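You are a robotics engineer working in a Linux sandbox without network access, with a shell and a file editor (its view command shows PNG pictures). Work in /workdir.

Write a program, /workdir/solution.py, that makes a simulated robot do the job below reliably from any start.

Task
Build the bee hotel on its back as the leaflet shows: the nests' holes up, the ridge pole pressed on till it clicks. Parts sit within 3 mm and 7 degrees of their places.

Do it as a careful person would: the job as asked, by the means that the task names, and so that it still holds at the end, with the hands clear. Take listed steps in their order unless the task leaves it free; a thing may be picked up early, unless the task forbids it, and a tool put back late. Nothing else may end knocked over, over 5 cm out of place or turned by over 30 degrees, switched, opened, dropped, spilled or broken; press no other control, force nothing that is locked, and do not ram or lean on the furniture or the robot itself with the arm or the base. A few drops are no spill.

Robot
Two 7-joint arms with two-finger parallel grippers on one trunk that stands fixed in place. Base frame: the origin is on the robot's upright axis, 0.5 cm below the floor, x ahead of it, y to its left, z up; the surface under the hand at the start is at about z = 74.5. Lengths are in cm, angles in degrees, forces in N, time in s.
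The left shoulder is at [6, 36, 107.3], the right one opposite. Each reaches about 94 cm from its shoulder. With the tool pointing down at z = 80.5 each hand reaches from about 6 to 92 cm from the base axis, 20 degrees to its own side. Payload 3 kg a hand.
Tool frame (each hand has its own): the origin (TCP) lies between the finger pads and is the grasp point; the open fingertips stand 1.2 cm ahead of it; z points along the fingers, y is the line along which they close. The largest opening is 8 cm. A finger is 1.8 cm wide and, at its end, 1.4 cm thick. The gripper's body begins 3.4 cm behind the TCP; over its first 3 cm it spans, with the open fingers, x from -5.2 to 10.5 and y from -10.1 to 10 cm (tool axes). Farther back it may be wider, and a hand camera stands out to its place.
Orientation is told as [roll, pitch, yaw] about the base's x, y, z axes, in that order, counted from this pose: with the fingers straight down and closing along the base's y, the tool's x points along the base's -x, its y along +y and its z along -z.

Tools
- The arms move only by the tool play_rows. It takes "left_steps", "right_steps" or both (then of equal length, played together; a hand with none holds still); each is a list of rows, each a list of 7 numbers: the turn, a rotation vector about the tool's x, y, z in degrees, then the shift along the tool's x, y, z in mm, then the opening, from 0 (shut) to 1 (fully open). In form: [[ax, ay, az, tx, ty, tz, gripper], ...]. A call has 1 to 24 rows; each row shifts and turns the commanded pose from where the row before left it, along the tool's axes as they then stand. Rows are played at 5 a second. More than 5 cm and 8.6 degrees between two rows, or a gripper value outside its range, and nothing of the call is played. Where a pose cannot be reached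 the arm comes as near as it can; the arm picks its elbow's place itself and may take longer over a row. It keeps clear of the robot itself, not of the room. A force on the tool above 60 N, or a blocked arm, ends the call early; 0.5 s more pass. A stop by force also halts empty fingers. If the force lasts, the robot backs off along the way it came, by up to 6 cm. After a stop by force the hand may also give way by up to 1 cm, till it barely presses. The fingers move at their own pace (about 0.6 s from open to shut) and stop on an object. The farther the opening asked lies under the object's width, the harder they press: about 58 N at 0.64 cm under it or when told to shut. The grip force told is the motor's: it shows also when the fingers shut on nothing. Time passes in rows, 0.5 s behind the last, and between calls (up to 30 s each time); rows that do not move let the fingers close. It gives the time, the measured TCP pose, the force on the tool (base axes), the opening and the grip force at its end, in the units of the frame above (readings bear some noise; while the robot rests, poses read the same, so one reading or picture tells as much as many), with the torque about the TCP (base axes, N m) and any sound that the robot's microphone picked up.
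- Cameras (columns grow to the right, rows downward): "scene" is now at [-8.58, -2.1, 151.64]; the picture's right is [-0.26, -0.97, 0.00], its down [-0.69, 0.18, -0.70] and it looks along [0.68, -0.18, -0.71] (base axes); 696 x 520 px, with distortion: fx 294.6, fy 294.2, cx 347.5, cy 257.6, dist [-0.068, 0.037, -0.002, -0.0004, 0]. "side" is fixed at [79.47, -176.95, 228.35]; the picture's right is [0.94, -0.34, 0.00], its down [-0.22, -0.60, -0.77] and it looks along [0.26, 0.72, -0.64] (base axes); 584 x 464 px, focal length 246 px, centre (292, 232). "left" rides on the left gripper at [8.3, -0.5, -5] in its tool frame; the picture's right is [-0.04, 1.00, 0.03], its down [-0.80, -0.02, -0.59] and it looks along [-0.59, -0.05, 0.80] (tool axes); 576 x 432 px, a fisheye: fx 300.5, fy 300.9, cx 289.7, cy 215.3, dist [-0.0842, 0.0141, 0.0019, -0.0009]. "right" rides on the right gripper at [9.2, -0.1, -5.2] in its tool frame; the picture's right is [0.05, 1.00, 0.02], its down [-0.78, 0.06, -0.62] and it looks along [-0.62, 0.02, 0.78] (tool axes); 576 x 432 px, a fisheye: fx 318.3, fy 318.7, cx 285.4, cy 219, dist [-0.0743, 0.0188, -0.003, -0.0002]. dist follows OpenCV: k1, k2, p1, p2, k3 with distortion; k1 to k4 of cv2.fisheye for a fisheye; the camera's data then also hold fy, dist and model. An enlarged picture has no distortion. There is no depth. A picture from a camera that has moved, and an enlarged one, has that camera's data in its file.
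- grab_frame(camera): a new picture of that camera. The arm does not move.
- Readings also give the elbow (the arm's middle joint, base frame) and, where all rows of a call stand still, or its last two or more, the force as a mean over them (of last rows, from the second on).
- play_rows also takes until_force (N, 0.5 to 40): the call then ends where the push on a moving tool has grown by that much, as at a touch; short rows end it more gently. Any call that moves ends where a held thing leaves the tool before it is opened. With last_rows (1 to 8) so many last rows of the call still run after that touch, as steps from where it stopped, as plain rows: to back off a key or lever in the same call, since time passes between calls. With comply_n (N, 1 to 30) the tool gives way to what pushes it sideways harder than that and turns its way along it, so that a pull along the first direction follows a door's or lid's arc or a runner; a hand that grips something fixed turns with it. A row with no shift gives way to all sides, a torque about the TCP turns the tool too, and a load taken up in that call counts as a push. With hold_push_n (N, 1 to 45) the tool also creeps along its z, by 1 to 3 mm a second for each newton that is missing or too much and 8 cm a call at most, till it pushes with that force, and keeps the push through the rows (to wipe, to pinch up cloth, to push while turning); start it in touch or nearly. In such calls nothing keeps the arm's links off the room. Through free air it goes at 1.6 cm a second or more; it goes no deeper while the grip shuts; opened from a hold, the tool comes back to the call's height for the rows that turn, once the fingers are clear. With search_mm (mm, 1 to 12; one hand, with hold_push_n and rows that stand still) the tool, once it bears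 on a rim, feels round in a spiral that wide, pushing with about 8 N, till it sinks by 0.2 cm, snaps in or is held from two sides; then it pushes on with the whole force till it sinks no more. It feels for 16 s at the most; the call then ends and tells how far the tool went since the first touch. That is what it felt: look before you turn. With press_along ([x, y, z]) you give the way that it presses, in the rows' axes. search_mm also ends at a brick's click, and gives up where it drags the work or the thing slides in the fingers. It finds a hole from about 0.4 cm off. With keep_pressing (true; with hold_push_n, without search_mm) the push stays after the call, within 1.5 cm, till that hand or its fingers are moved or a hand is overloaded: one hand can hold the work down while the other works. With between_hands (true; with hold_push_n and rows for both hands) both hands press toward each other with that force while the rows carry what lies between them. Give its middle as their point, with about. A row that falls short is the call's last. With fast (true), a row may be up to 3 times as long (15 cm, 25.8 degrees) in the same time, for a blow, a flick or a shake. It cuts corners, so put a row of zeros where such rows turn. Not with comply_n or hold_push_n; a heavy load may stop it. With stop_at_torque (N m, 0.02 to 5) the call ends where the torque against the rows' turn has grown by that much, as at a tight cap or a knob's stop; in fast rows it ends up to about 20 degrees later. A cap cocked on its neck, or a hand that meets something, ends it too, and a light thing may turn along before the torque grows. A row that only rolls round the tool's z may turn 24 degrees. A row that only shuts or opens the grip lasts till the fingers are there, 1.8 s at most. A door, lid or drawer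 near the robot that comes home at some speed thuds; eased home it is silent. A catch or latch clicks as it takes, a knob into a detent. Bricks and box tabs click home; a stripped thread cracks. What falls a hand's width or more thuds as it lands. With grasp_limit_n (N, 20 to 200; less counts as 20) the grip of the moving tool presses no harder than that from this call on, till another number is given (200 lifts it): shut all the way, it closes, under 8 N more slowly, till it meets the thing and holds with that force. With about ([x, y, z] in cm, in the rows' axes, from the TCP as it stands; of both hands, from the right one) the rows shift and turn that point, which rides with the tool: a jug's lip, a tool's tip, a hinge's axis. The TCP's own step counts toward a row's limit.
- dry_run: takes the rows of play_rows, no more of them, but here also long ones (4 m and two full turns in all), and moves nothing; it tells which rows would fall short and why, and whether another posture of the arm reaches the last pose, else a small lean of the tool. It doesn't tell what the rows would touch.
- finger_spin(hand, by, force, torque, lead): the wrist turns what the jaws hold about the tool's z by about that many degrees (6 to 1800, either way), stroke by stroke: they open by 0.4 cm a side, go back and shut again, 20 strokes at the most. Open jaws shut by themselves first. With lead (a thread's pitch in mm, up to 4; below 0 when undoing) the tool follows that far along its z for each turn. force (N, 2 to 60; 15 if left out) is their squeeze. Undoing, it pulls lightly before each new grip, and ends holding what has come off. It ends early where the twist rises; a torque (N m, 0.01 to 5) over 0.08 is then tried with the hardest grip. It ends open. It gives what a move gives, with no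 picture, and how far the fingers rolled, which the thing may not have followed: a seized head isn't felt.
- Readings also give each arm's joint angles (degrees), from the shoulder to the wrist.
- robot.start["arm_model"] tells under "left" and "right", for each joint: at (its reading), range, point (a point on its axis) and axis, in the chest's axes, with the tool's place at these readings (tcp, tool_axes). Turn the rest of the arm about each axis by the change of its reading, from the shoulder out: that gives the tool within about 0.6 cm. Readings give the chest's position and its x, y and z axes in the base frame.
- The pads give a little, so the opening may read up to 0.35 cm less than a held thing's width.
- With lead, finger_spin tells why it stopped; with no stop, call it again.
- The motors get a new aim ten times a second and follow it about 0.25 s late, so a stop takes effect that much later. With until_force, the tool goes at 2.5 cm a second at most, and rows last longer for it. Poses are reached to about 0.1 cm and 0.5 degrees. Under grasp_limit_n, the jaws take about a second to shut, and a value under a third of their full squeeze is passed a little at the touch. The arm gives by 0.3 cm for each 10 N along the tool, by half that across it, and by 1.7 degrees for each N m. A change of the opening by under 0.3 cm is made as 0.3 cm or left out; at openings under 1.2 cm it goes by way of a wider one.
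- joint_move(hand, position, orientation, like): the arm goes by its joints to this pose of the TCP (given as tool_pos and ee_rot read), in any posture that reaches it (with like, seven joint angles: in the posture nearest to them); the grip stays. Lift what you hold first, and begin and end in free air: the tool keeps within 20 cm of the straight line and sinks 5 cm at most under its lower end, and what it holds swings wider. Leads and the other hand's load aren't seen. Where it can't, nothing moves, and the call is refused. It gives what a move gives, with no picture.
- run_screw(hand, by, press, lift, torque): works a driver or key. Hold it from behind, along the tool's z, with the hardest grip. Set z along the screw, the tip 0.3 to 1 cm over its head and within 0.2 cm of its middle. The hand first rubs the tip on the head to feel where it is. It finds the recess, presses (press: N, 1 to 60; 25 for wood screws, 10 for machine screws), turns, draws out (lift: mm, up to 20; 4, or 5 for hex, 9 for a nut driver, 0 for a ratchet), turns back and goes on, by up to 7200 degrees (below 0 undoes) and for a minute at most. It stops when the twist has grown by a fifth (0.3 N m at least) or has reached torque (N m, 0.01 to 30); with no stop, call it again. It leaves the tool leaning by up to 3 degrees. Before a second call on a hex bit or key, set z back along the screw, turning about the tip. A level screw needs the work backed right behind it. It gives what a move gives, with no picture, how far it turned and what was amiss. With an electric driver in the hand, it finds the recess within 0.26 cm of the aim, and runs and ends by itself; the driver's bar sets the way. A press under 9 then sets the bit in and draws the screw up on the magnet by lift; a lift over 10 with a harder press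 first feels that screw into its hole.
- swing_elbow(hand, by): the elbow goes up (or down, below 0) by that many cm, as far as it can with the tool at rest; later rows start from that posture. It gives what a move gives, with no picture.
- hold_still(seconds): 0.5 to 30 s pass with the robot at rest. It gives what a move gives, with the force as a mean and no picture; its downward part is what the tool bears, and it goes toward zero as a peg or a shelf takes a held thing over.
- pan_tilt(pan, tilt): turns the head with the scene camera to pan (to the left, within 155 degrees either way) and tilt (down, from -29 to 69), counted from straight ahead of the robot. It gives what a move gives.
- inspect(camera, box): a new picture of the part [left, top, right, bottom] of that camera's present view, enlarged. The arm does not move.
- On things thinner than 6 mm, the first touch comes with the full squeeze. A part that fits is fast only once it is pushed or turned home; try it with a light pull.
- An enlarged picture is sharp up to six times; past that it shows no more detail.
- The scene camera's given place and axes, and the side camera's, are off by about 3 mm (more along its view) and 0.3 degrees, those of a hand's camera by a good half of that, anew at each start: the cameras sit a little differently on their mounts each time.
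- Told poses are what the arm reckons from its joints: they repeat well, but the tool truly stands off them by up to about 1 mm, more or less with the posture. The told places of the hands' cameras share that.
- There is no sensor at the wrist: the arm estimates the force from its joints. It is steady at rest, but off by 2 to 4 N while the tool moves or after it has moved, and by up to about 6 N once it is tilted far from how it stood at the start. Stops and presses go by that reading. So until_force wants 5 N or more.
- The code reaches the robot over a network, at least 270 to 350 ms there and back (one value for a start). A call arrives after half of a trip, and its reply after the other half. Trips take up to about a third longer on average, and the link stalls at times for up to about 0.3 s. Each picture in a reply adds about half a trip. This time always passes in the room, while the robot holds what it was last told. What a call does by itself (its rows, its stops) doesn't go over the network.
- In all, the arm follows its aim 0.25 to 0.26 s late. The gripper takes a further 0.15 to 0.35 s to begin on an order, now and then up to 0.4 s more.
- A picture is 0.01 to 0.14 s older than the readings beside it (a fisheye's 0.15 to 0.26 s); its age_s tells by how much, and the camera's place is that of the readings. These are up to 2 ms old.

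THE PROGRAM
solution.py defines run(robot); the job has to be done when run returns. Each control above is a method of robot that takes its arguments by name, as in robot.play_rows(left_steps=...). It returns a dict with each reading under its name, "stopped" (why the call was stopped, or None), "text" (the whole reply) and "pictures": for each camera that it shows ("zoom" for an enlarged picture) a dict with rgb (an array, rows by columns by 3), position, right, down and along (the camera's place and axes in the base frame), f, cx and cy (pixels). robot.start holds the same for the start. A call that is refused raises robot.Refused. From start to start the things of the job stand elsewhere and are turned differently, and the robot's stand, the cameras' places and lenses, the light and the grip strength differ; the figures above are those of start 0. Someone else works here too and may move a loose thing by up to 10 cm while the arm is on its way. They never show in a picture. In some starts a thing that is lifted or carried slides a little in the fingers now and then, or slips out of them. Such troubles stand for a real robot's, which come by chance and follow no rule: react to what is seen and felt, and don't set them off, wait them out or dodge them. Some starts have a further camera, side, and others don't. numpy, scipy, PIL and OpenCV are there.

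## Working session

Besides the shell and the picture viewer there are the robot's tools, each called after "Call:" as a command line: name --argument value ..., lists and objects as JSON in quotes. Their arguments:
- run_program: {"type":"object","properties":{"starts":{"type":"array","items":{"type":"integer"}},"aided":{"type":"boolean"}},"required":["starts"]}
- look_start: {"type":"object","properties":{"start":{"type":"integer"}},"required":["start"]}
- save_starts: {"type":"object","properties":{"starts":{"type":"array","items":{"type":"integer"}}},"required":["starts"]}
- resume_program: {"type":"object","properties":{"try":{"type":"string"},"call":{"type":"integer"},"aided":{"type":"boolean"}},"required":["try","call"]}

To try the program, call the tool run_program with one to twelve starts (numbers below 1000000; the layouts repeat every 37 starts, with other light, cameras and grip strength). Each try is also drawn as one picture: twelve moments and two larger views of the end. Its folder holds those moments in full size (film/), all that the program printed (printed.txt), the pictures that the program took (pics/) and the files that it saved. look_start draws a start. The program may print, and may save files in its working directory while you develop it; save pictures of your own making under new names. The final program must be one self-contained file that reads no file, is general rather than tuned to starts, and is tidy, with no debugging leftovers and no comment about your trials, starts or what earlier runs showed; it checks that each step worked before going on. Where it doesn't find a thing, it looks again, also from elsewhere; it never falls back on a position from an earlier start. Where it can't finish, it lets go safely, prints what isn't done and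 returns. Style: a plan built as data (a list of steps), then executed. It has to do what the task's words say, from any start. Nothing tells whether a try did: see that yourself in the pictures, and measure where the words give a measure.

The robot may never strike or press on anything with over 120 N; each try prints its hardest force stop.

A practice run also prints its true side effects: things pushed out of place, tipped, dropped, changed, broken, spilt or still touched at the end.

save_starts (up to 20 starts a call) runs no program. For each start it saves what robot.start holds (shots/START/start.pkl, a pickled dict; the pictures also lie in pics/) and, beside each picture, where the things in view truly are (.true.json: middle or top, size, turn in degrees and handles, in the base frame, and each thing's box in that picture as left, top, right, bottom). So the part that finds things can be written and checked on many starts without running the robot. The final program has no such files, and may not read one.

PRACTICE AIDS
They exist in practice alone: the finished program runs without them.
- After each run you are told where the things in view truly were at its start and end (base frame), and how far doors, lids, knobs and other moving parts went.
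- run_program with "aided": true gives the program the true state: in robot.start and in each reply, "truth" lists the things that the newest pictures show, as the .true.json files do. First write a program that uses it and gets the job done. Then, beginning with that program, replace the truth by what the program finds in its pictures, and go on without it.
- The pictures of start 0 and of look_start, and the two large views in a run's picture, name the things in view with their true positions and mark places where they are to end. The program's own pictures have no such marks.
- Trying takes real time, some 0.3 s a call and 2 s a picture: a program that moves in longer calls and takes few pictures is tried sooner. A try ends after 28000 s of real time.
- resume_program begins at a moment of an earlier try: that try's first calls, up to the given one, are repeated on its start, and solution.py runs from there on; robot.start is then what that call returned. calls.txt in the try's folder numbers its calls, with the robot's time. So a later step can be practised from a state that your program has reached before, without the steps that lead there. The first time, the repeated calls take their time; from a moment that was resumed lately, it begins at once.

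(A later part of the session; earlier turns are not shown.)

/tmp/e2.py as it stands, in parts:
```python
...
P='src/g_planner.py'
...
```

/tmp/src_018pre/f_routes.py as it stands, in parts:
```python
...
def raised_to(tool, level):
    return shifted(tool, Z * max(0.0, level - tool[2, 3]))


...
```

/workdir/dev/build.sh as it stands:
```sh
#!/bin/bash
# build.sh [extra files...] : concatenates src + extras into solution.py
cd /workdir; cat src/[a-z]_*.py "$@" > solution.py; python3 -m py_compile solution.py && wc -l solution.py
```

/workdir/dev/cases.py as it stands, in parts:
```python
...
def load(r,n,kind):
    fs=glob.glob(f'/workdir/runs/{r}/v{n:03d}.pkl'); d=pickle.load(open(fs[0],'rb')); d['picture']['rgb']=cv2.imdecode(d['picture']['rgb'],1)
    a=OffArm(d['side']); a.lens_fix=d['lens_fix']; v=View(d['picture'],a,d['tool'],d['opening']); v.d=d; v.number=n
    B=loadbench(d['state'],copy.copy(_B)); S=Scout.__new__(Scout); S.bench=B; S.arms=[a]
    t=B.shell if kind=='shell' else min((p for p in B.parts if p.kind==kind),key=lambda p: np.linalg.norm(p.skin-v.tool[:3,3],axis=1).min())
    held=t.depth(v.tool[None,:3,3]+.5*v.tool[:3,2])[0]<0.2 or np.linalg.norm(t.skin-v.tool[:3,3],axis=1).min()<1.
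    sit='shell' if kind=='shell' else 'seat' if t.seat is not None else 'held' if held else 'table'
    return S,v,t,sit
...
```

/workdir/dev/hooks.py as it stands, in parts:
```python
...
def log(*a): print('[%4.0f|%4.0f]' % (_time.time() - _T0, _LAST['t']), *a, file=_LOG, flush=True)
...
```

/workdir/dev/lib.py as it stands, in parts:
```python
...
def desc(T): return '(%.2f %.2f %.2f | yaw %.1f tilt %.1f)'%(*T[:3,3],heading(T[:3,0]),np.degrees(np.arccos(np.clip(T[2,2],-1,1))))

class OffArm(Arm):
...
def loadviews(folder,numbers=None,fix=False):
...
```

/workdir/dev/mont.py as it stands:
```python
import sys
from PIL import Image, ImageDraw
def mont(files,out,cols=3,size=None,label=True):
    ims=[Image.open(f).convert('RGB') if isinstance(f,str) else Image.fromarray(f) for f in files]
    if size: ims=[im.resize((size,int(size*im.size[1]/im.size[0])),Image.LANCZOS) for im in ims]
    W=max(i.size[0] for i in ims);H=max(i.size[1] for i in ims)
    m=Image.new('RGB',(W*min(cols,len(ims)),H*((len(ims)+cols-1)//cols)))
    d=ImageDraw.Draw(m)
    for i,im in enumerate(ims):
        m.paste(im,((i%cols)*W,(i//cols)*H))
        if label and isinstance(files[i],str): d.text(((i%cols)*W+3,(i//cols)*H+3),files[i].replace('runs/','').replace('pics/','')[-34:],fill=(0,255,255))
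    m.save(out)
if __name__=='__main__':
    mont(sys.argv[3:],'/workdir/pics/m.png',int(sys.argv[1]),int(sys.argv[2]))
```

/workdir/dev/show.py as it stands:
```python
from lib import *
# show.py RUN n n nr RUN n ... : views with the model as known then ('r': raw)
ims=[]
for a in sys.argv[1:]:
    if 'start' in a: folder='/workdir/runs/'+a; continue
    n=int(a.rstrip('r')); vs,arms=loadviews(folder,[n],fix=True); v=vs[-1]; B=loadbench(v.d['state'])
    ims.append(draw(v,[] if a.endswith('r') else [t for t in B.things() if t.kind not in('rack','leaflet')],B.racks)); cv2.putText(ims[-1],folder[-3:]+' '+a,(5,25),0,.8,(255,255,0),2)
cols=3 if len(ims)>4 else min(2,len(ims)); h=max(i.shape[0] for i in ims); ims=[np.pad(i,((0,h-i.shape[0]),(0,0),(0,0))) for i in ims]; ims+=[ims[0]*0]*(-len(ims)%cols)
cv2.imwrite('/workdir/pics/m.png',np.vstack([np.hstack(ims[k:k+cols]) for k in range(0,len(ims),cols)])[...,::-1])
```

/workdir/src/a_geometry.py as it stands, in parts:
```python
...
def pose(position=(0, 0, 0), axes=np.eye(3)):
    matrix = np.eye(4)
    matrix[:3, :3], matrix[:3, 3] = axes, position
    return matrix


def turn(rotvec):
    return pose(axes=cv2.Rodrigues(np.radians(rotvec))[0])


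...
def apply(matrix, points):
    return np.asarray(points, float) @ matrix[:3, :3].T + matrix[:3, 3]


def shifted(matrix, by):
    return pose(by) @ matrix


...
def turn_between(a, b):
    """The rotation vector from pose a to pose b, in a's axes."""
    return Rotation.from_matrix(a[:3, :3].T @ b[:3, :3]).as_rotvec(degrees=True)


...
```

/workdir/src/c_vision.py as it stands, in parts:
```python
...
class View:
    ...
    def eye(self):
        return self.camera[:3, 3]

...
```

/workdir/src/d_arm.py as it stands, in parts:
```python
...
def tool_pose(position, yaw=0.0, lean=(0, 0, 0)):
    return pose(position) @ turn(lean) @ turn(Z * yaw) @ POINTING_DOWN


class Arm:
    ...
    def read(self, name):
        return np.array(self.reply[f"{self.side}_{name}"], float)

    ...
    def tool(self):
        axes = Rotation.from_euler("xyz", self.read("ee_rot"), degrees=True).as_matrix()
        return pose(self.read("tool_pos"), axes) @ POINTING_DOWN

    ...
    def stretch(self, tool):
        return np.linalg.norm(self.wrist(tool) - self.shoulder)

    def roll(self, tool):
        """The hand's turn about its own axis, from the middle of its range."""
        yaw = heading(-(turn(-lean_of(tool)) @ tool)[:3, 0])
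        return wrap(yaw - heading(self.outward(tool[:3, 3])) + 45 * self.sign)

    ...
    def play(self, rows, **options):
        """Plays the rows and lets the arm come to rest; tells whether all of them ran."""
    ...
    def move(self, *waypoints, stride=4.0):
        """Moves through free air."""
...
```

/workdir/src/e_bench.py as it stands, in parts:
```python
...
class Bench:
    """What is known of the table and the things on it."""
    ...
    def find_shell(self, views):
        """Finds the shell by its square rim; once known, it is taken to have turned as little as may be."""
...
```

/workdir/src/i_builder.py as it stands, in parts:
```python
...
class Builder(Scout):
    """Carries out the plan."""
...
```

```bash
cd /workdir; cat > dev/cx.sh <<'EOF'
#!/bin/bash
# cx.sh RUN PATTERN BEFORE AFTER [width]: log lines round the first match
grep -v "settled\|unwind\|   ->\|play . 0  (3[34]\.[0-9]* -*5[78]\." /workdir/runs/$1/log.txt | grep -B$3 -A$4 -m1 "$2" | sed 's/^\[ *[0-9]*|/[/; s/until_force/uf/; s/  */ /g' | cut -c1-${5:-170}; echo
EOF
chmod +x dev/cx.sh; dev/cx.sh 020_start195 "!! .* v157" 12 9 330; dev/cx.sh 020_start196 "!! .* v64" 3 12; grep -m4 -A2 "unwind" runs/020_start191/log.txt | grep -v play | cut -c1-120; cd dev; python3 show.py 020_start186 26 020_start196 82 81 020_start195 77 020_start199 64 131
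```

```text
[1257] play l 0 (56.93 -0.46 83.24|yaw -156.8 tilt 0.4) F [ 2.8 -0.6 -0.5] open 2.07 
[1259] refit hotel v154 [ 0.02 0.02 -0.03] [-0. -0. 0.4] [0.74 0.82 0.87] 439
[1259] refit hotel v155 [0.11 0.08 0.02] [-0. 0. -0.2] [0.75 0.95 0.71] 425
[1259] refit roof board v154 [-0.02 -0.04 -0.03] [ 0. -0. -1.1] [0.86 1. 0.96] 82 [0.88 0.97 0.55] 95
[1259] proud -0.02
[1259] STEP [16] ridge pole
[1272] refit ridge pole v156 [0.33 0. 0.01] [-0. 0. -0.4] [0.94 1. 1. ] 75
[1285] refit ridge pole v157 [0.13 0.04 0.08] [-0. -0. -0.1] [0.96 1. 1. ] 78
[1285] bore True (85.18 1.07 75.76|yaw -99.1 tilt 90.0)
[1285] hop [85.4 5.26 75.76] ('shove', 'left', 'cost 40.1 short 0.00', 'pitch 33', '(85.58 8.56 75.76|yaw -99.1 tilt 90.0)')
[1302] play l 35 (82.56 1.23 83.04|yaw 159.7 tilt 31.5) F [ 1.6 0.4 -1.6] open 0.0 {'left hand out of reach, approached as far as the arm can': 'row 9 (row 9: joint 1, 2 at its end (1 is at the shoulder); short by 1.8 cm and 4.0 degrees)'}
[1303] play l 2 (82.54 1.09 83.03|yaw 159.7 tilt 31.5) F [ 1.6 0.7 -1.8] open 0.0 {'left hand out of reach, approached as far as the arm can': 'row 1 (row 1: joint 1, 2 at its end (1 is at the shoulder); short by 2.2 cm and 5.0 degrees)'}
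[1303] !! build v157 Setback the left arm fell short
[1303] !!! RECOVER Setback the left arm fell short
[1304] play l 0 (82.54 1.10 83.03|yaw 159.7 tilt 31.5) F [ 1.5 0.8 -1.8] open 0.0 
[1320] STEP [16] ridge pole
[1320] hop [85.4 5.26 75.76] ('shove', 'left', 'cost 40.1 short 0.00', 'pitch 33', '(85.58 8.56 75.76|yaw -99.1 tilt 90.0)')
[1331] play l 35 (82.28 0.87 82.83|yaw 159.1 tilt 31.4) F [ 1.7 1.2 -2.5] open 0.0 {'left hand out of reach, approached as far as the arm can': 'row 9 (row 9: joint 1, 2 at its end (1 is at the shoulder); short by 1.8 cm and 4.0 degrees)'}
[1332] play l 2 (82.27 0.89 82.83|yaw 158.6 tilt 31.5) F [ 2.1 1.3 -2.9] open 0.0 {'left hand out of reach, approached as far as the arm can': 'row 1 (row 1: joint 1, 2 at its end (1 is at the shoulder); short by 2.1 cm and 5.0 degrees)'}
[1332] !! build v157 Setback the left arm fell short
[1332] !!! RECOVER Setback the left arm fell short
[1333] play l 0 (82.27 0.88 82.82|yaw 158.6 tilt 31.4) F [ 2.1 1.4 -2.9] open 0.0 

[ 517] play r 11 {'uf': 8.0} (69.54 -50.98 79.16|yaw 7.9 tilt 0.2) F [1.3 1.8 2. ] open 5.28 
[ 519] play r 0 (69.54 -50.98 79.17|yaw 7.9 tilt 0.2) F [1.1 1.9 1.9] open 3.86 
[ 521] hop [ 69.48 -50.99 79.08] ('seat', 'right', 'cost 0.5 short 0.35', 'pitch -0', '(0.00 0.00 1.40|yaw 0.0 tilt 0.0)')
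[ 523] !! build v64 Lost the nest block slipped out of the fingers
[ 523] !!! RECOVER Lost the nest block slipped out of the fingers
[ 527] play r 0 (69.28 -45.01 87.04|yaw 6.9 tilt 0.3) F [2. 0.7 0.1] open 3.23 
[ 590] survey done; missing {}
[ 590] STEP [4] nest block
[ 611] refit nest block v75 [ 0.12 0.1 -0.01] [-0. 0. -0.3] [0.91 1. 1. ] 120
[ 611] bore True (71.29 -49.98 75.33|yaw -151.7 tilt 90.0)
[ 611] hop [ 74.41 -49.54 75.33] ('hand', 'right', 'cost 0.7 short 0.00', 'pitch 0', '(54.00 0.00 96.35|yaw 90.0 tilt 0.0)')
[ 617] refit nest block v76 [-0.12 0.04 0.03] [-0. 0. 0.3] [0.88 1. 1. ] 89
[ 621] play r 11 {'uf': 8.0} (72.79 -49.73 75.52|yaw 8.2 tilt 0.3) F [1.9 1. 2.3] open 5.41 
[ 623] play r 0 (72.80 -49.73 75.53|yaw 8.2 tilt 0.3) F [1.9 1. 2.3] open 3.93 
[ 625] hop [ 74.31 -49.53 77.83] ('hand', 'right', 'cost 0.7 short 0.00', 'pitch 0', '(54.00 0.00 96.35|yaw 90.0 tilt 0.0)')
[ 635] refit nest block v77 [-0.08 0.06 0.04] [0. 0.5 0.1] [0.71 0.99 0.86] 85

[   5|   5]   unwind right [-11.3 -40.  -21.9 143.6 -14.4  74.7 -24.5]
[   7|   7]    -> [-17.3 -38.6 -17.2 143.8 -11.1  73.9 -27.8]
[  10|  11]   unwind right [-17.3 -38.6 -17.2 143.8 -11.1  73.9 -27.8]
[  11|  14]    -> [-17.3 -38.6 -17.2 143.8 -11.1  73.9 -27.8]
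[  14|  16]   unwind right [-17.3 -38.6 -17.2 143.8 -11.1  73.9 -27.8]
[  15|  19]    -> [-17.3 -38.6 -17.2 143.8 -11.1  73.9 -27.8]
[  19|  22]   unwind right [-17.3 -38.6 -17.2 143.8 -11.1  73.9 -27.8]
[  21|  25]    -> [-17.3 -38.6 -17.2 143.8 -11.1  73.9 -27.8]
```

View /workdir/pics/m.png

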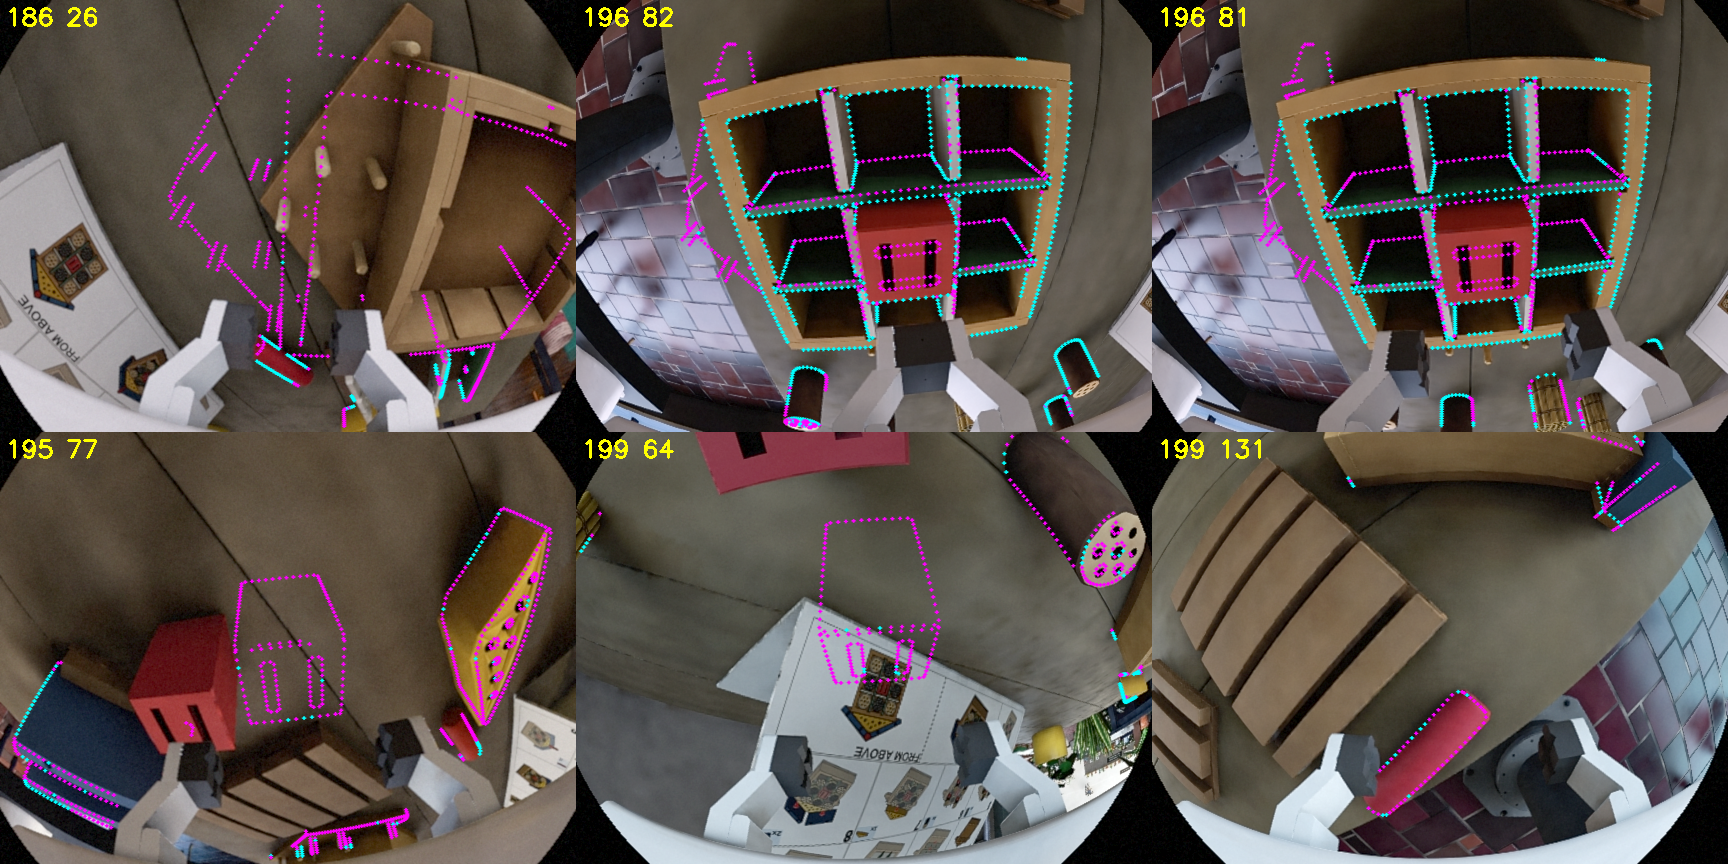

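```bash
cd /workdir; grep "gauge\|drag" runs/020_start196/log.txt | cut -c1-170; dev/cx.sh 020_start199 "STEP \[16\]" 0 24; cd dev; cat > t32.py <<'EOF'
from lib import *
import lib
for r in sys.argv[1:]:
    f='/workdir/runs/'+r; vs,arms=loadviews(f,range(2,16)); vs=[v for v in vs if v.picture.get('model')!='fisheye'][:10]
    B=Bench(); _m=lib.match
    def m(t,v,o=()):
        x=_m(t,v,o); print(v.number,desc(t.at),np.array(x)); return x
    lib.match=m; B.find_shell(vs); lib.match=_m
EOF
python3 t32.py 020_start196; python3 show.py 020_start199 129 130 132 133 020_start196 75 80
```

```text
[ 106| 118] gauge right (71.65 -16.04 73.33|yaw -165.6 tilt 0.1) 0.987 [-0.01  0.01 -0.06] [ 0.2 -0.3  0.2]
[ 288| 118] drag ('(71.65 -16.04 73.33|yaw -165.6 tilt 0.1)', '(67.65 -8.04 73.33|yaw 89.4 tilt 0.1)', 'right', ['cane bundle'])
[ 380| 274] gauge left (67.63 -7.96 73.35|yaw 89.3 tilt 0.0) 0.9839 [0.13 0.23 0.21] [0.1 0.1 0.3]
[1117] STEP [16] ridge pole
[1135] refit ridge pole v129 [-0.12 0.15 -0.01] [-0. -0. 0.1] [0.75 1. 1. ] 78
[1146] refit ridge pole v130 [ 0.12 0.01 -0.08] [ 0. 0. -0.1] [0.93 1. 1. ] 76
[1146] bore True (41.98 17.65 75.62|yaw 109.4 tilt 90.0)
[1146] hop [43.67 13.98 75.62] ('table', 'right', 'cost 17.2 short 0.00', 'pitch 33', '(57.98 -20.49 75.68|yaw -60.0 tilt 90.0)')
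[1159] refit ridge pole v131 [ 0.02 -0.22 0.09] [-0. 0. 0.1] [0.93 1. 0.92] 59
[1163] play r 11 {'uf': 8.0} (44.78 11.32 77.34|yaw 159.9 tilt 33.1) F [-1.4 2.2 2. ] open 6.0 TOUCH 
[1163] !! build v131 Setback the fingers did not get down beside the ridge pole
[1163] !!! RECOVER Setback the fingers did not get down beside the ridge pole
[1165] play r 0 (44.79 11.32 77.35|yaw 160.0 tilt 33.1) F [-1.5 2. 1.6] open 6.0 
[1168] STEP [16] ridge pole
[1168] hop [43.69 13.76 75.71] ('table', 'right', 'cost 16.6 short 0.00', 'pitch 24', '(56.90 -26.60 75.68|yaw 40.0 tilt 90.0)')
[1177] refit ridge pole v132 [0.01 0.08 0.04] [ 0. -0. -0.] [0.84 1. 0.9 ] 75
[1182] play r 12 {'uf': 8.0} (42.53 16.21 76.24|yaw -110.2 tilt 24.0) F [-2.4 2.1 2.8] open 6.0 
[1184] play r 0 (42.53 16.21 76.24|yaw -110.2 tilt 24.0) F [-2.5 2.3 2.8] open 1.92 
[1186] refit ridge pole v133 [-0.51 -1.29 -0.22] [-0.6 -0.2 -2.2] [0.86 0.96 0.56] 47
[1186] hop [41.03 12.46 78.01] ('table', 'right', 'cost 6.3 short 0.00', 'pitch 24', '(62.02 -27.51 75.68|yaw 120.0 tilt 90.0)')
[1190] !! build v133 Lost the ridge pole slipped out of the fingers
[1190] !!! RECOVER Lost the ridge pole slipped out of the fingers
[1194] play r 0 (42.83 15.54 86.49|yaw -112.2 tilt 23.5) F [-2. 1.1 1.9] open 1.34 
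[1415] survey done; missing {'ridge pole': 1}
[1415] STEP [16] ridge pole
[1415] !! build v163 Lost no ridge pole is to be had
[1415] !!! RECOVER Lost no ridge pole is to be had
[1424] play r 0 (42.95 -19.98 117.02|yaw 0.0 tilt 0.0) F [-1.5 2.6 3.2] open 7.99 

13 (71.53 -15.96 74.31 | yaw 14.6 tilt 0.0) [0.64 0.97 1.  ]
13 (71.53 -15.95 74.31 | yaw 104.7 tilt 0.0) [0.68 0.97 1.  ]
13 (71.53 -15.95 74.31 | yaw -165.3 tilt 0.0) [0.57 0.97 1.  ]
13 (71.52 -15.97 74.31 | yaw -75.5 tilt 0.0) [0.78 0.95 1.  ]
14 (71.31 -15.87 74.33 | yaw 14.8 tilt 0.0) [0.61 0.98 1.  ]
14 (71.31 -15.87 74.33 | yaw 104.7 tilt 0.0) [0.61 0.98 1.  ]
14 (71.31 -15.87 74.33 | yaw -165.2 tilt 0.0) [0.58 0.97 1.  ]
14 (71.30 -15.88 74.33 | yaw -75.3 tilt 0.0) [0.74 0.97 1.  ]
11 (71.16 -16.16 74.33 | yaw 14.7 tilt 0.0) [0.57 1.   1.  ]
11 (71.17 -16.16 74.33 | yaw 104.8 tilt 0.0) [0.56 1.   1.  ]
11 (71.16 -16.15 74.33 | yaw -165.3 tilt 0.0) [0.6 1.  1. ]
11 (71.16 -16.16 74.33 | yaw -75.4 tilt 0.0) [0.73 1.   1.  ]
7 (70.93 -15.94 74.30 | yaw 14.5 tilt 0.0) [0.62 0.97 0.93]
7 (70.93 -15.94 74.30 | yaw 104.5 tilt 0.0) [0.67 0.95 0.88]
7 (70.93 -15.94 74.30 | yaw -165.5 tilt 0.0) [0.84 0.95 0.84]
7 (70.93 -15.94 74.30 | yaw -75.5 tilt 0.1) [0.82 0.95 0.91]
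```

View /workdir/pics/m.png

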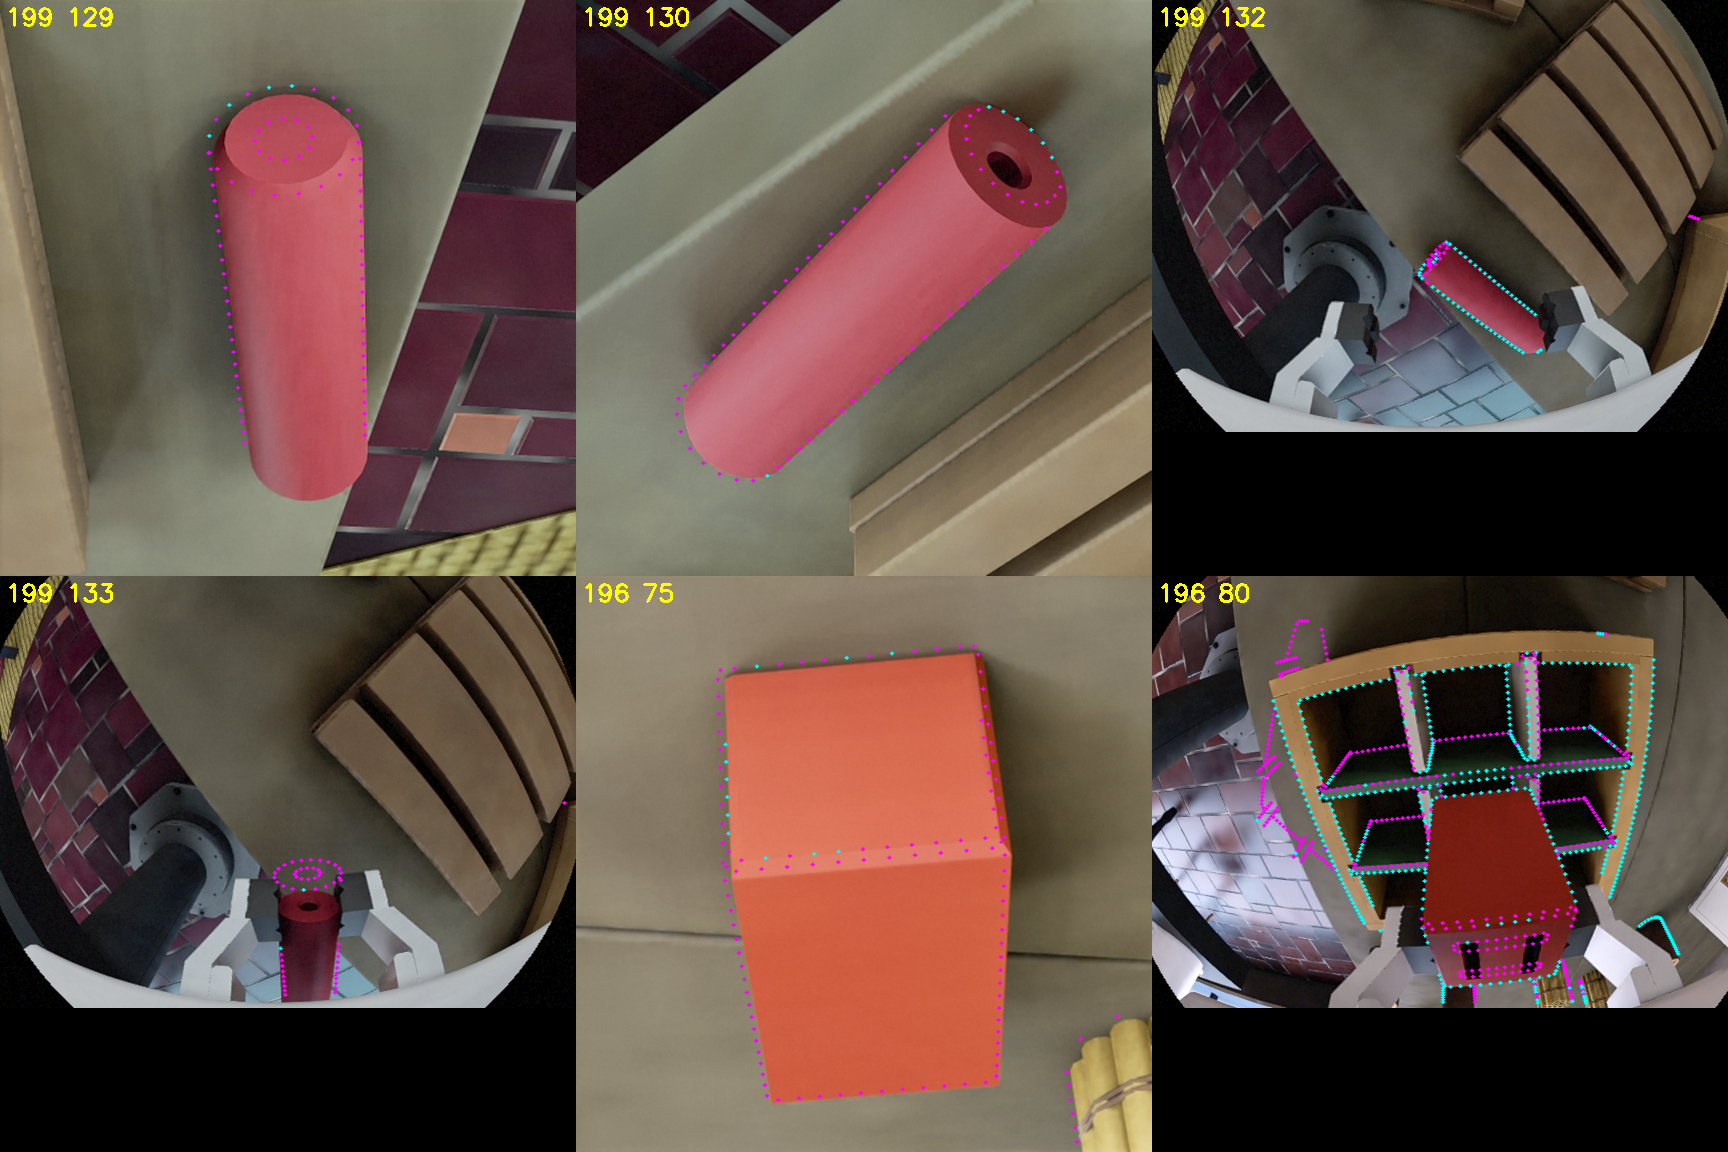

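```bash
cd /workdir; grep -A8 -m1 "!! .* v157" runs/020_start195/log.txt | grep -A2 unwind | cut -c1-120; cd dev; python3 - <<'EOF'
import pickle,numpy as np
for n in (156,157): d=pickle.load(open(f'/workdir/runs/020_start195/v{n}.pkl','rb')); print(d['side'],d['joints'],d['tool'][:3,3])
s=pickle.load(open('/workdir/shots/0/start.pkl','rb')); m=s['arm_model']; print(m.keys()); print(m['left'])
print([j['range'] for j in m['right']['joints']])
s=pickle.load(open('/workdir/shots/11/start.pkl','rb')); print([j['range'] for j in s['arm_model']['left']['joints']], s['left_joint angles'], s['right_joint angles'])
EOF
```

```text
[1366|1316]   unwind left [ 37.4 -70.9 -49.  139.7 -46.5  98.6   8. ]
[1367|1319]     play l 0  (33.99 58.00 113.51|yaw 0.1 tilt 0.1) F [ 0.9  1.4 -0.6] open 0.0  
[1367|1319]    -> [ 11.6 -49.1 -38.4 142.  -28.3  81.3 -11. ]
left [ 24.7  53.4 -22.5  67.2  44.7  58.1 -83. ] [83.12 16.92 90.76]
right [  4.4  55.6  23.3  66.   -2.8  46.3 -49.5] [81.84 -5.78 90.89]
dict_keys(['left', 'right'])
{'at': [26.42, 27.45, 4.92, 90.92, -2.59, 61.74, 32.03], 'range': [[-164.0, 164.0], [-99.0, 99.0], [-164.0, 164.0], [6.0, 174.0], [-164.0, 164.0], [-33.0, 179.0], [-209.0, 119.0]], 'point': [[6.0, 36.0, 0.0], [6.0, 36.0, 0.0], [19.04, 29.52, 28.04], [25.26, 25.64, 24.25], [57.45, 5.96, 13.34], [57.45, 5.96, 13.34], [64.91, 1.29, 2.64]], 'axis': [[0.0, 0.0, -1.0], [0.4449, 0.8956, 0.0], [-0.4128, 0.2051, -0.8874], [0.5115, 0.8584, -0.0396], [-0.747, 0.4669, 0.4734], [0.5302, 0.8479, 0.0003], [-0.0003, -0.0002, 1.0]], 'slides': [False, False, False, False, False, False, False], 'tcp': [64.92, 1.3, -7.36], 'tool_axes': [[-1.0, -0.0003, -0.0003], [-0.0003, 1.0, 0.0002], [0.0003, 0.0002, -1.0]]}Traceback (most recent call last):
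  File "<stdin>", line 4, in <module>
KeyError: 'joints'
```

```bash
cd /workdir/dev; cat > kin.py <<'EOF'
from lib import *
from scipy.optimize import least_squares
S=pickle.load(open('/workdir/shots/0/start.pkl','rb')); AM=S['arm_model']
def fk(side,q):
    m=AM[side]; T=np.eye(4); P=[]
    for a,p,x,v in zip(m['at'],m['point'],m['axis'],q):
        T=T@pose(p)@turn(np.array(x)*(v-a))@pose(-np.array(p)); P.append(apply(T,p)+(0,0,107.29))
    return shifted(T@pose(m['tcp'],np.array(m['tool_axes']).T),(0,0,107.29)),np.array(P)
def ik(side,T,q0,j3=None):
    lo,hi=np.array(AM[side]['range']).T
    f=lambda q:(lambda F: np.r_[F[:3,3]-T[:3,3],turn_between(F,T)*.3,0 if j3 is None else .02*(q[2]-j3)])(fk(side,q)[0])
    r=least_squares(f,np.clip(q0,lo+.1,hi-.1),bounds=(lo,hi)); return r.x,np.linalg.norm(r.fun[:6])
if __name__=='__main__':
    print(AM['right']['range'],AM['right']['axis'][0],AM['right']['axis'][6])
    print(fk('left',[24.7,53.4,-22.5,67.2,44.7,58.1,-83])[0][:3,3])
    a=OffArm('left'); T=tool_pose((84.3,-2.0,81.3),161)@turn(Y*33); 
    if T[0,2]<0: T=tool_pose((84.3,-2.0,81.3),161)@turn(Y*-33)
    print(T[:3,2],a.stretch(T),a.roll(T))
    for j3 in (0,-30,-60,30): print(j3,*ik('left',T,[25,55,j3,50,0,50,-100],j3))
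    for side,s in (('left',1),('right',-1)): print(side,ik(side,tool_pose((34,58*s,113)),[0,-30,0,140,0,70,0],0))
EOF
python3 kin.py; grep -n "1302\.\|1303\.\|129[0-9]\." ../runs/020_start195/calls.txt | cut -c1-200 | head; sed -n '/STEP \[16\]/,/fell short/p' ../runs/020_start195/log.txt | grep -A2 unwind | grep -v play
```

```text
[[-164.0, 164.0], [-99.0, 99.0], [-164.0, 164.0], [6.0, 174.0], [-164.0, 164.0], [-33.0, 179.0], [-209.0, 119.0]] [0.0, 0.0, 1.0] [-0.0002, 0.0001, -1.0]
[83.13 16.96 90.73]
[ 0.51 -0.18 -0.84] 69.741762848821 -128.1121027653602
0 [  25.81   70.84    0.     55.06  -10.11   21.59 -164.87] 1.7981813797430346e-11
-30 [  42.95   75.8   -30.     52.84   39.46   25.75 -187.64] 3.0043881454765196e-12
-60 [  53.45   87.4   -60.     49.69   76.89   37.22 -196.23] 1.014548111043419e-11
30 [   9.9    75.89   30.     51.36  -53.89   29.48 -147.61] 1.9276184459468922e-13
left (array([-38.17, -36.73,  -0.  , 144.49,   0.01,  72.25, -38.17]), np.float64(4.382906406200606e-12))
right (array([-38.16, -36.71,  -0.  , 144.47,  -0.  ,  72.25, -38.16]), np.float64(7.49076744980264e-12))
646:646 1293.0 s play_rows
647:647 1299.5 s play_rows
648:648 1302.3 s play_rows
649:649 1303.3 s play_rows
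[1345|1278]   unwind left [  6.6 -46.2 -35.1 142.3 -24.9  79.2 -14.7]
[1346|1280]    -> [ 11.2 -48.9 -38.  142.1 -28.   81.  -11.6]
```

```bash
cd /workdir; cat > dev/x_kin.py <<'EOF'

def run(robot):
    b=Builder(robot); a=b.arms[0]; b.bench.table=74.5
    home=lambda a: tool_pose((34,58*a.sign,113))
    def unw(a):
        a.reply=robot.joint_move(hand=a.side,position=[34,58*a.sign,113],orientation=[0,0,0],like=[-38,-37,0,144,0,72,-38]); a.play([])
    for x in b.arms: x.move(raised_to(x.tool,113),home(x)); unw(x)
    J=lambda: a.read('joint angles').round().astype(int)
    def slow(*w,swing=False):
        rows=a.rows(w,stride=4.5)
        for k in range(0,len(rows),6):
            a.play(rows[k:k+6]); log('   ',a.tool[:3,3].round(),J())
            if swing and abs(J()[2])>20:
                t=a.reply['t']
                try: a.reply=robot.swing_elbow(hand=a.side,by=30); log('     swung',a.tool[:3,3].round(2),J(),a.reply['t']-t)
                except robot.Refused as e: log('refused',e)
    T=tool_pose((82,-1.0,83),161)@turn(Y*33)
    if T[0,2]<0: T=tool_pose((82,-1.0,83),161)@turn(Y*-33)
    for swing in (False,True):
        log('out',J()); slow(raised_to(T,90),T,swing=swing); log('back'); slow(raised_to(a.tool,92),home(a),swing=swing); unw(a)
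    log(a.reply['text'][:300])
EOF
dev/build.sh dev/hooks.py dev/x_kin.py
```

```text
2073 solution.py
```

Call:
run_program --starts '[195]' --aided true

```text
start 195: the program ran to its end; ended at 76 s after 36 calls; force stops 0; side effects: none; picture: runs/021_start195/film.png
truly, at the start (base frame, cm): bee hotel shell middle [71.7, -14.0, 77.4], turned -8.0 degrees; slotted divider middle [74.7, 11.5, 77.5], turned 85.0 degrees; slotted divider middle [70.7, 11.9, 77.5], turned 85.0 degrees; slotted divider middle [66.6, 12.2, 77.5], turned 85.0 degrees; slotted divider middle [62.6, 12.6, 77.5], turned 85.0 degrees; drilled log middle [66.1, -32.1, 77.7], turned 166.0 degrees; cane bundle middle [83.7, -42.4, 77.7], turned -135.0 degrees; drilled log middle [51.1, -37.0, 77.7], turned -133.0 degrees; cane bundle middle [42.8, -39.2, 77.7], turned 170.0 degrees; slotted nest block middle [48.9, -8.6, 77.7], turned 174.0 degrees; cane bundle middle [57.5, -47.5, 77.7], turned 84.0 degrees; drilled log middle [47.8, -17.1, 77.7], turned -141.0 degrees; cane bundle middle [67.7, -56.0, 77.7], turned 134.0 degrees; drilled log middle [52.1, -30.0, 77.7], turned -33.0 degrees; gable block middle [90.8, 17.6, 76.7], turned 47.0 degrees; roof board middle [64.9, 28.7, 79.1], turned 104.0 degrees
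truly, at the end (base frame, cm): bee hotel shell middle [71.7, -14.0, 77.4], turned -8.0 degrees; slotted divider middle [74.7, 11.5, 77.5], turned 85.0 degrees; slotted divider middle [70.7, 11.9, 77.5], turned 85.0 degrees; slotted divider middle [66.6, 12.2, 77.5], turned 85.0 degrees; slotted divider middle [62.6, 12.6, 77.5], turned 85.0 degrees; drilled log middle [66.1, -32.1, 77.7], turned 166.0 degrees; cane bundle middle [83.7, -42.4, 77.7], turned -135.0 degrees; drilled log middle [51.1, -37.0, 77.7], turned -133.0 degrees; cane bundle middle [42.8, -39.2, 77.7], turned 170.0 degrees; slotted nest block middle [48.9, -8.6, 77.7], turned 174.0 degrees; cane bundle middle [57.5, -47.5, 77.7], turned 84.0 degrees; drilled log middle [47.8, -17.1, 77.7], turned -141.0 degrees; cane bundle middle [67.7, -56.0, 77.7], turned 134.0 degrees; drilled log middle [52.1, -30.0, 77.7], turned -33.0 degrees; gable block middle [90.8, 17.6, 76.7], turned 47.0 degrees; roof board middle [64.9, 28.7, 79.1], turned 104.0 degrees
```

```bash
cd /workdir; grep -v "play" runs/021_start195/log.txt | cut -c12-150 | head -70
```

```text
 out [-37 -37  -1 145  -1  72 -37]
     [ 43.  47. 109.] [-19 -32   1 149   5  58 -59]
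     [ 53.  35. 104.] [ -4 -18   4 146   8  40 -82]
     [ 62.  24. 100.] [   4    3    8  134    5   25 -107]
     [71. 12. 95.] [  10   25   10  113  -12   18 -125]
     [81.  1. 91.] [  15   50   12   80  -28   21 -148]
     [82. -1. 83.] [  18   63   10   68  -31   19 -152]
 back
     [76.  7. 95.] [  10   35   13   98  -23   20 -134]
     [67. 18. 99.] [   4   12   12  124   -4   22 -116]
     [ 57.  29. 103.] [ -2  -9   9 140   9  33 -96]
     [ 48.  41. 107.] [-12 -26   4 148   8  50 -71]
     [ 38.  52. 111.] [-28 -36   0 148   3  66 -48]
     [ 34.  58. 113.] [-37 -37  -1 145   0  72 -37]
 out [-37 -37  -1 144  -1  72 -38]
     [ 43.  47. 108.] [-19 -32   2 149   5  58 -58]
     [ 53.  35. 104.] [ -4 -17   4 146   8  40 -82]
     [ 62.  24. 100.] [   4    3    8  134    4   25 -107]
     [71. 12. 95.] [   9   25   10  113  -12   17 -125]
     [80.  1. 91.] [  16   50   12   80  -28   21 -148]
     [82. -1. 83.] [  18   63   10   68  -32   19 -152]
 back
     [77.  5. 94.] [  11   39   13   93  -25   21 -138]
     [68. 16. 98.] [   4   16   13  121   -7   21 -119]
     [ 59.  28. 102.] [  -1   -5   10  138    8   30 -100]
     [ 49.  39. 106.] [-10 -24   5 147   9  47 -76]
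     [ 40.  50. 110.] [-25 -35   1 148   4  64 -52]
     [ 34.  58. 113.] [-36 -37  -2 144  -1  72 -37]
 t: 75.8
os: [33.97, 58.04, 113.0]
: [0.0, 0.1, -0.2]
 [1.5, -0.9, 1.2]
orce: [1.47, -0.91, 1.29]
: [0.14, 0.01, -0.05]
g: 8.01
force: 0.0
angles: [-35.9, -36.7, -1.9, 144.4, -1.2, 72.3, -37.3]
 [-4.1, 
```

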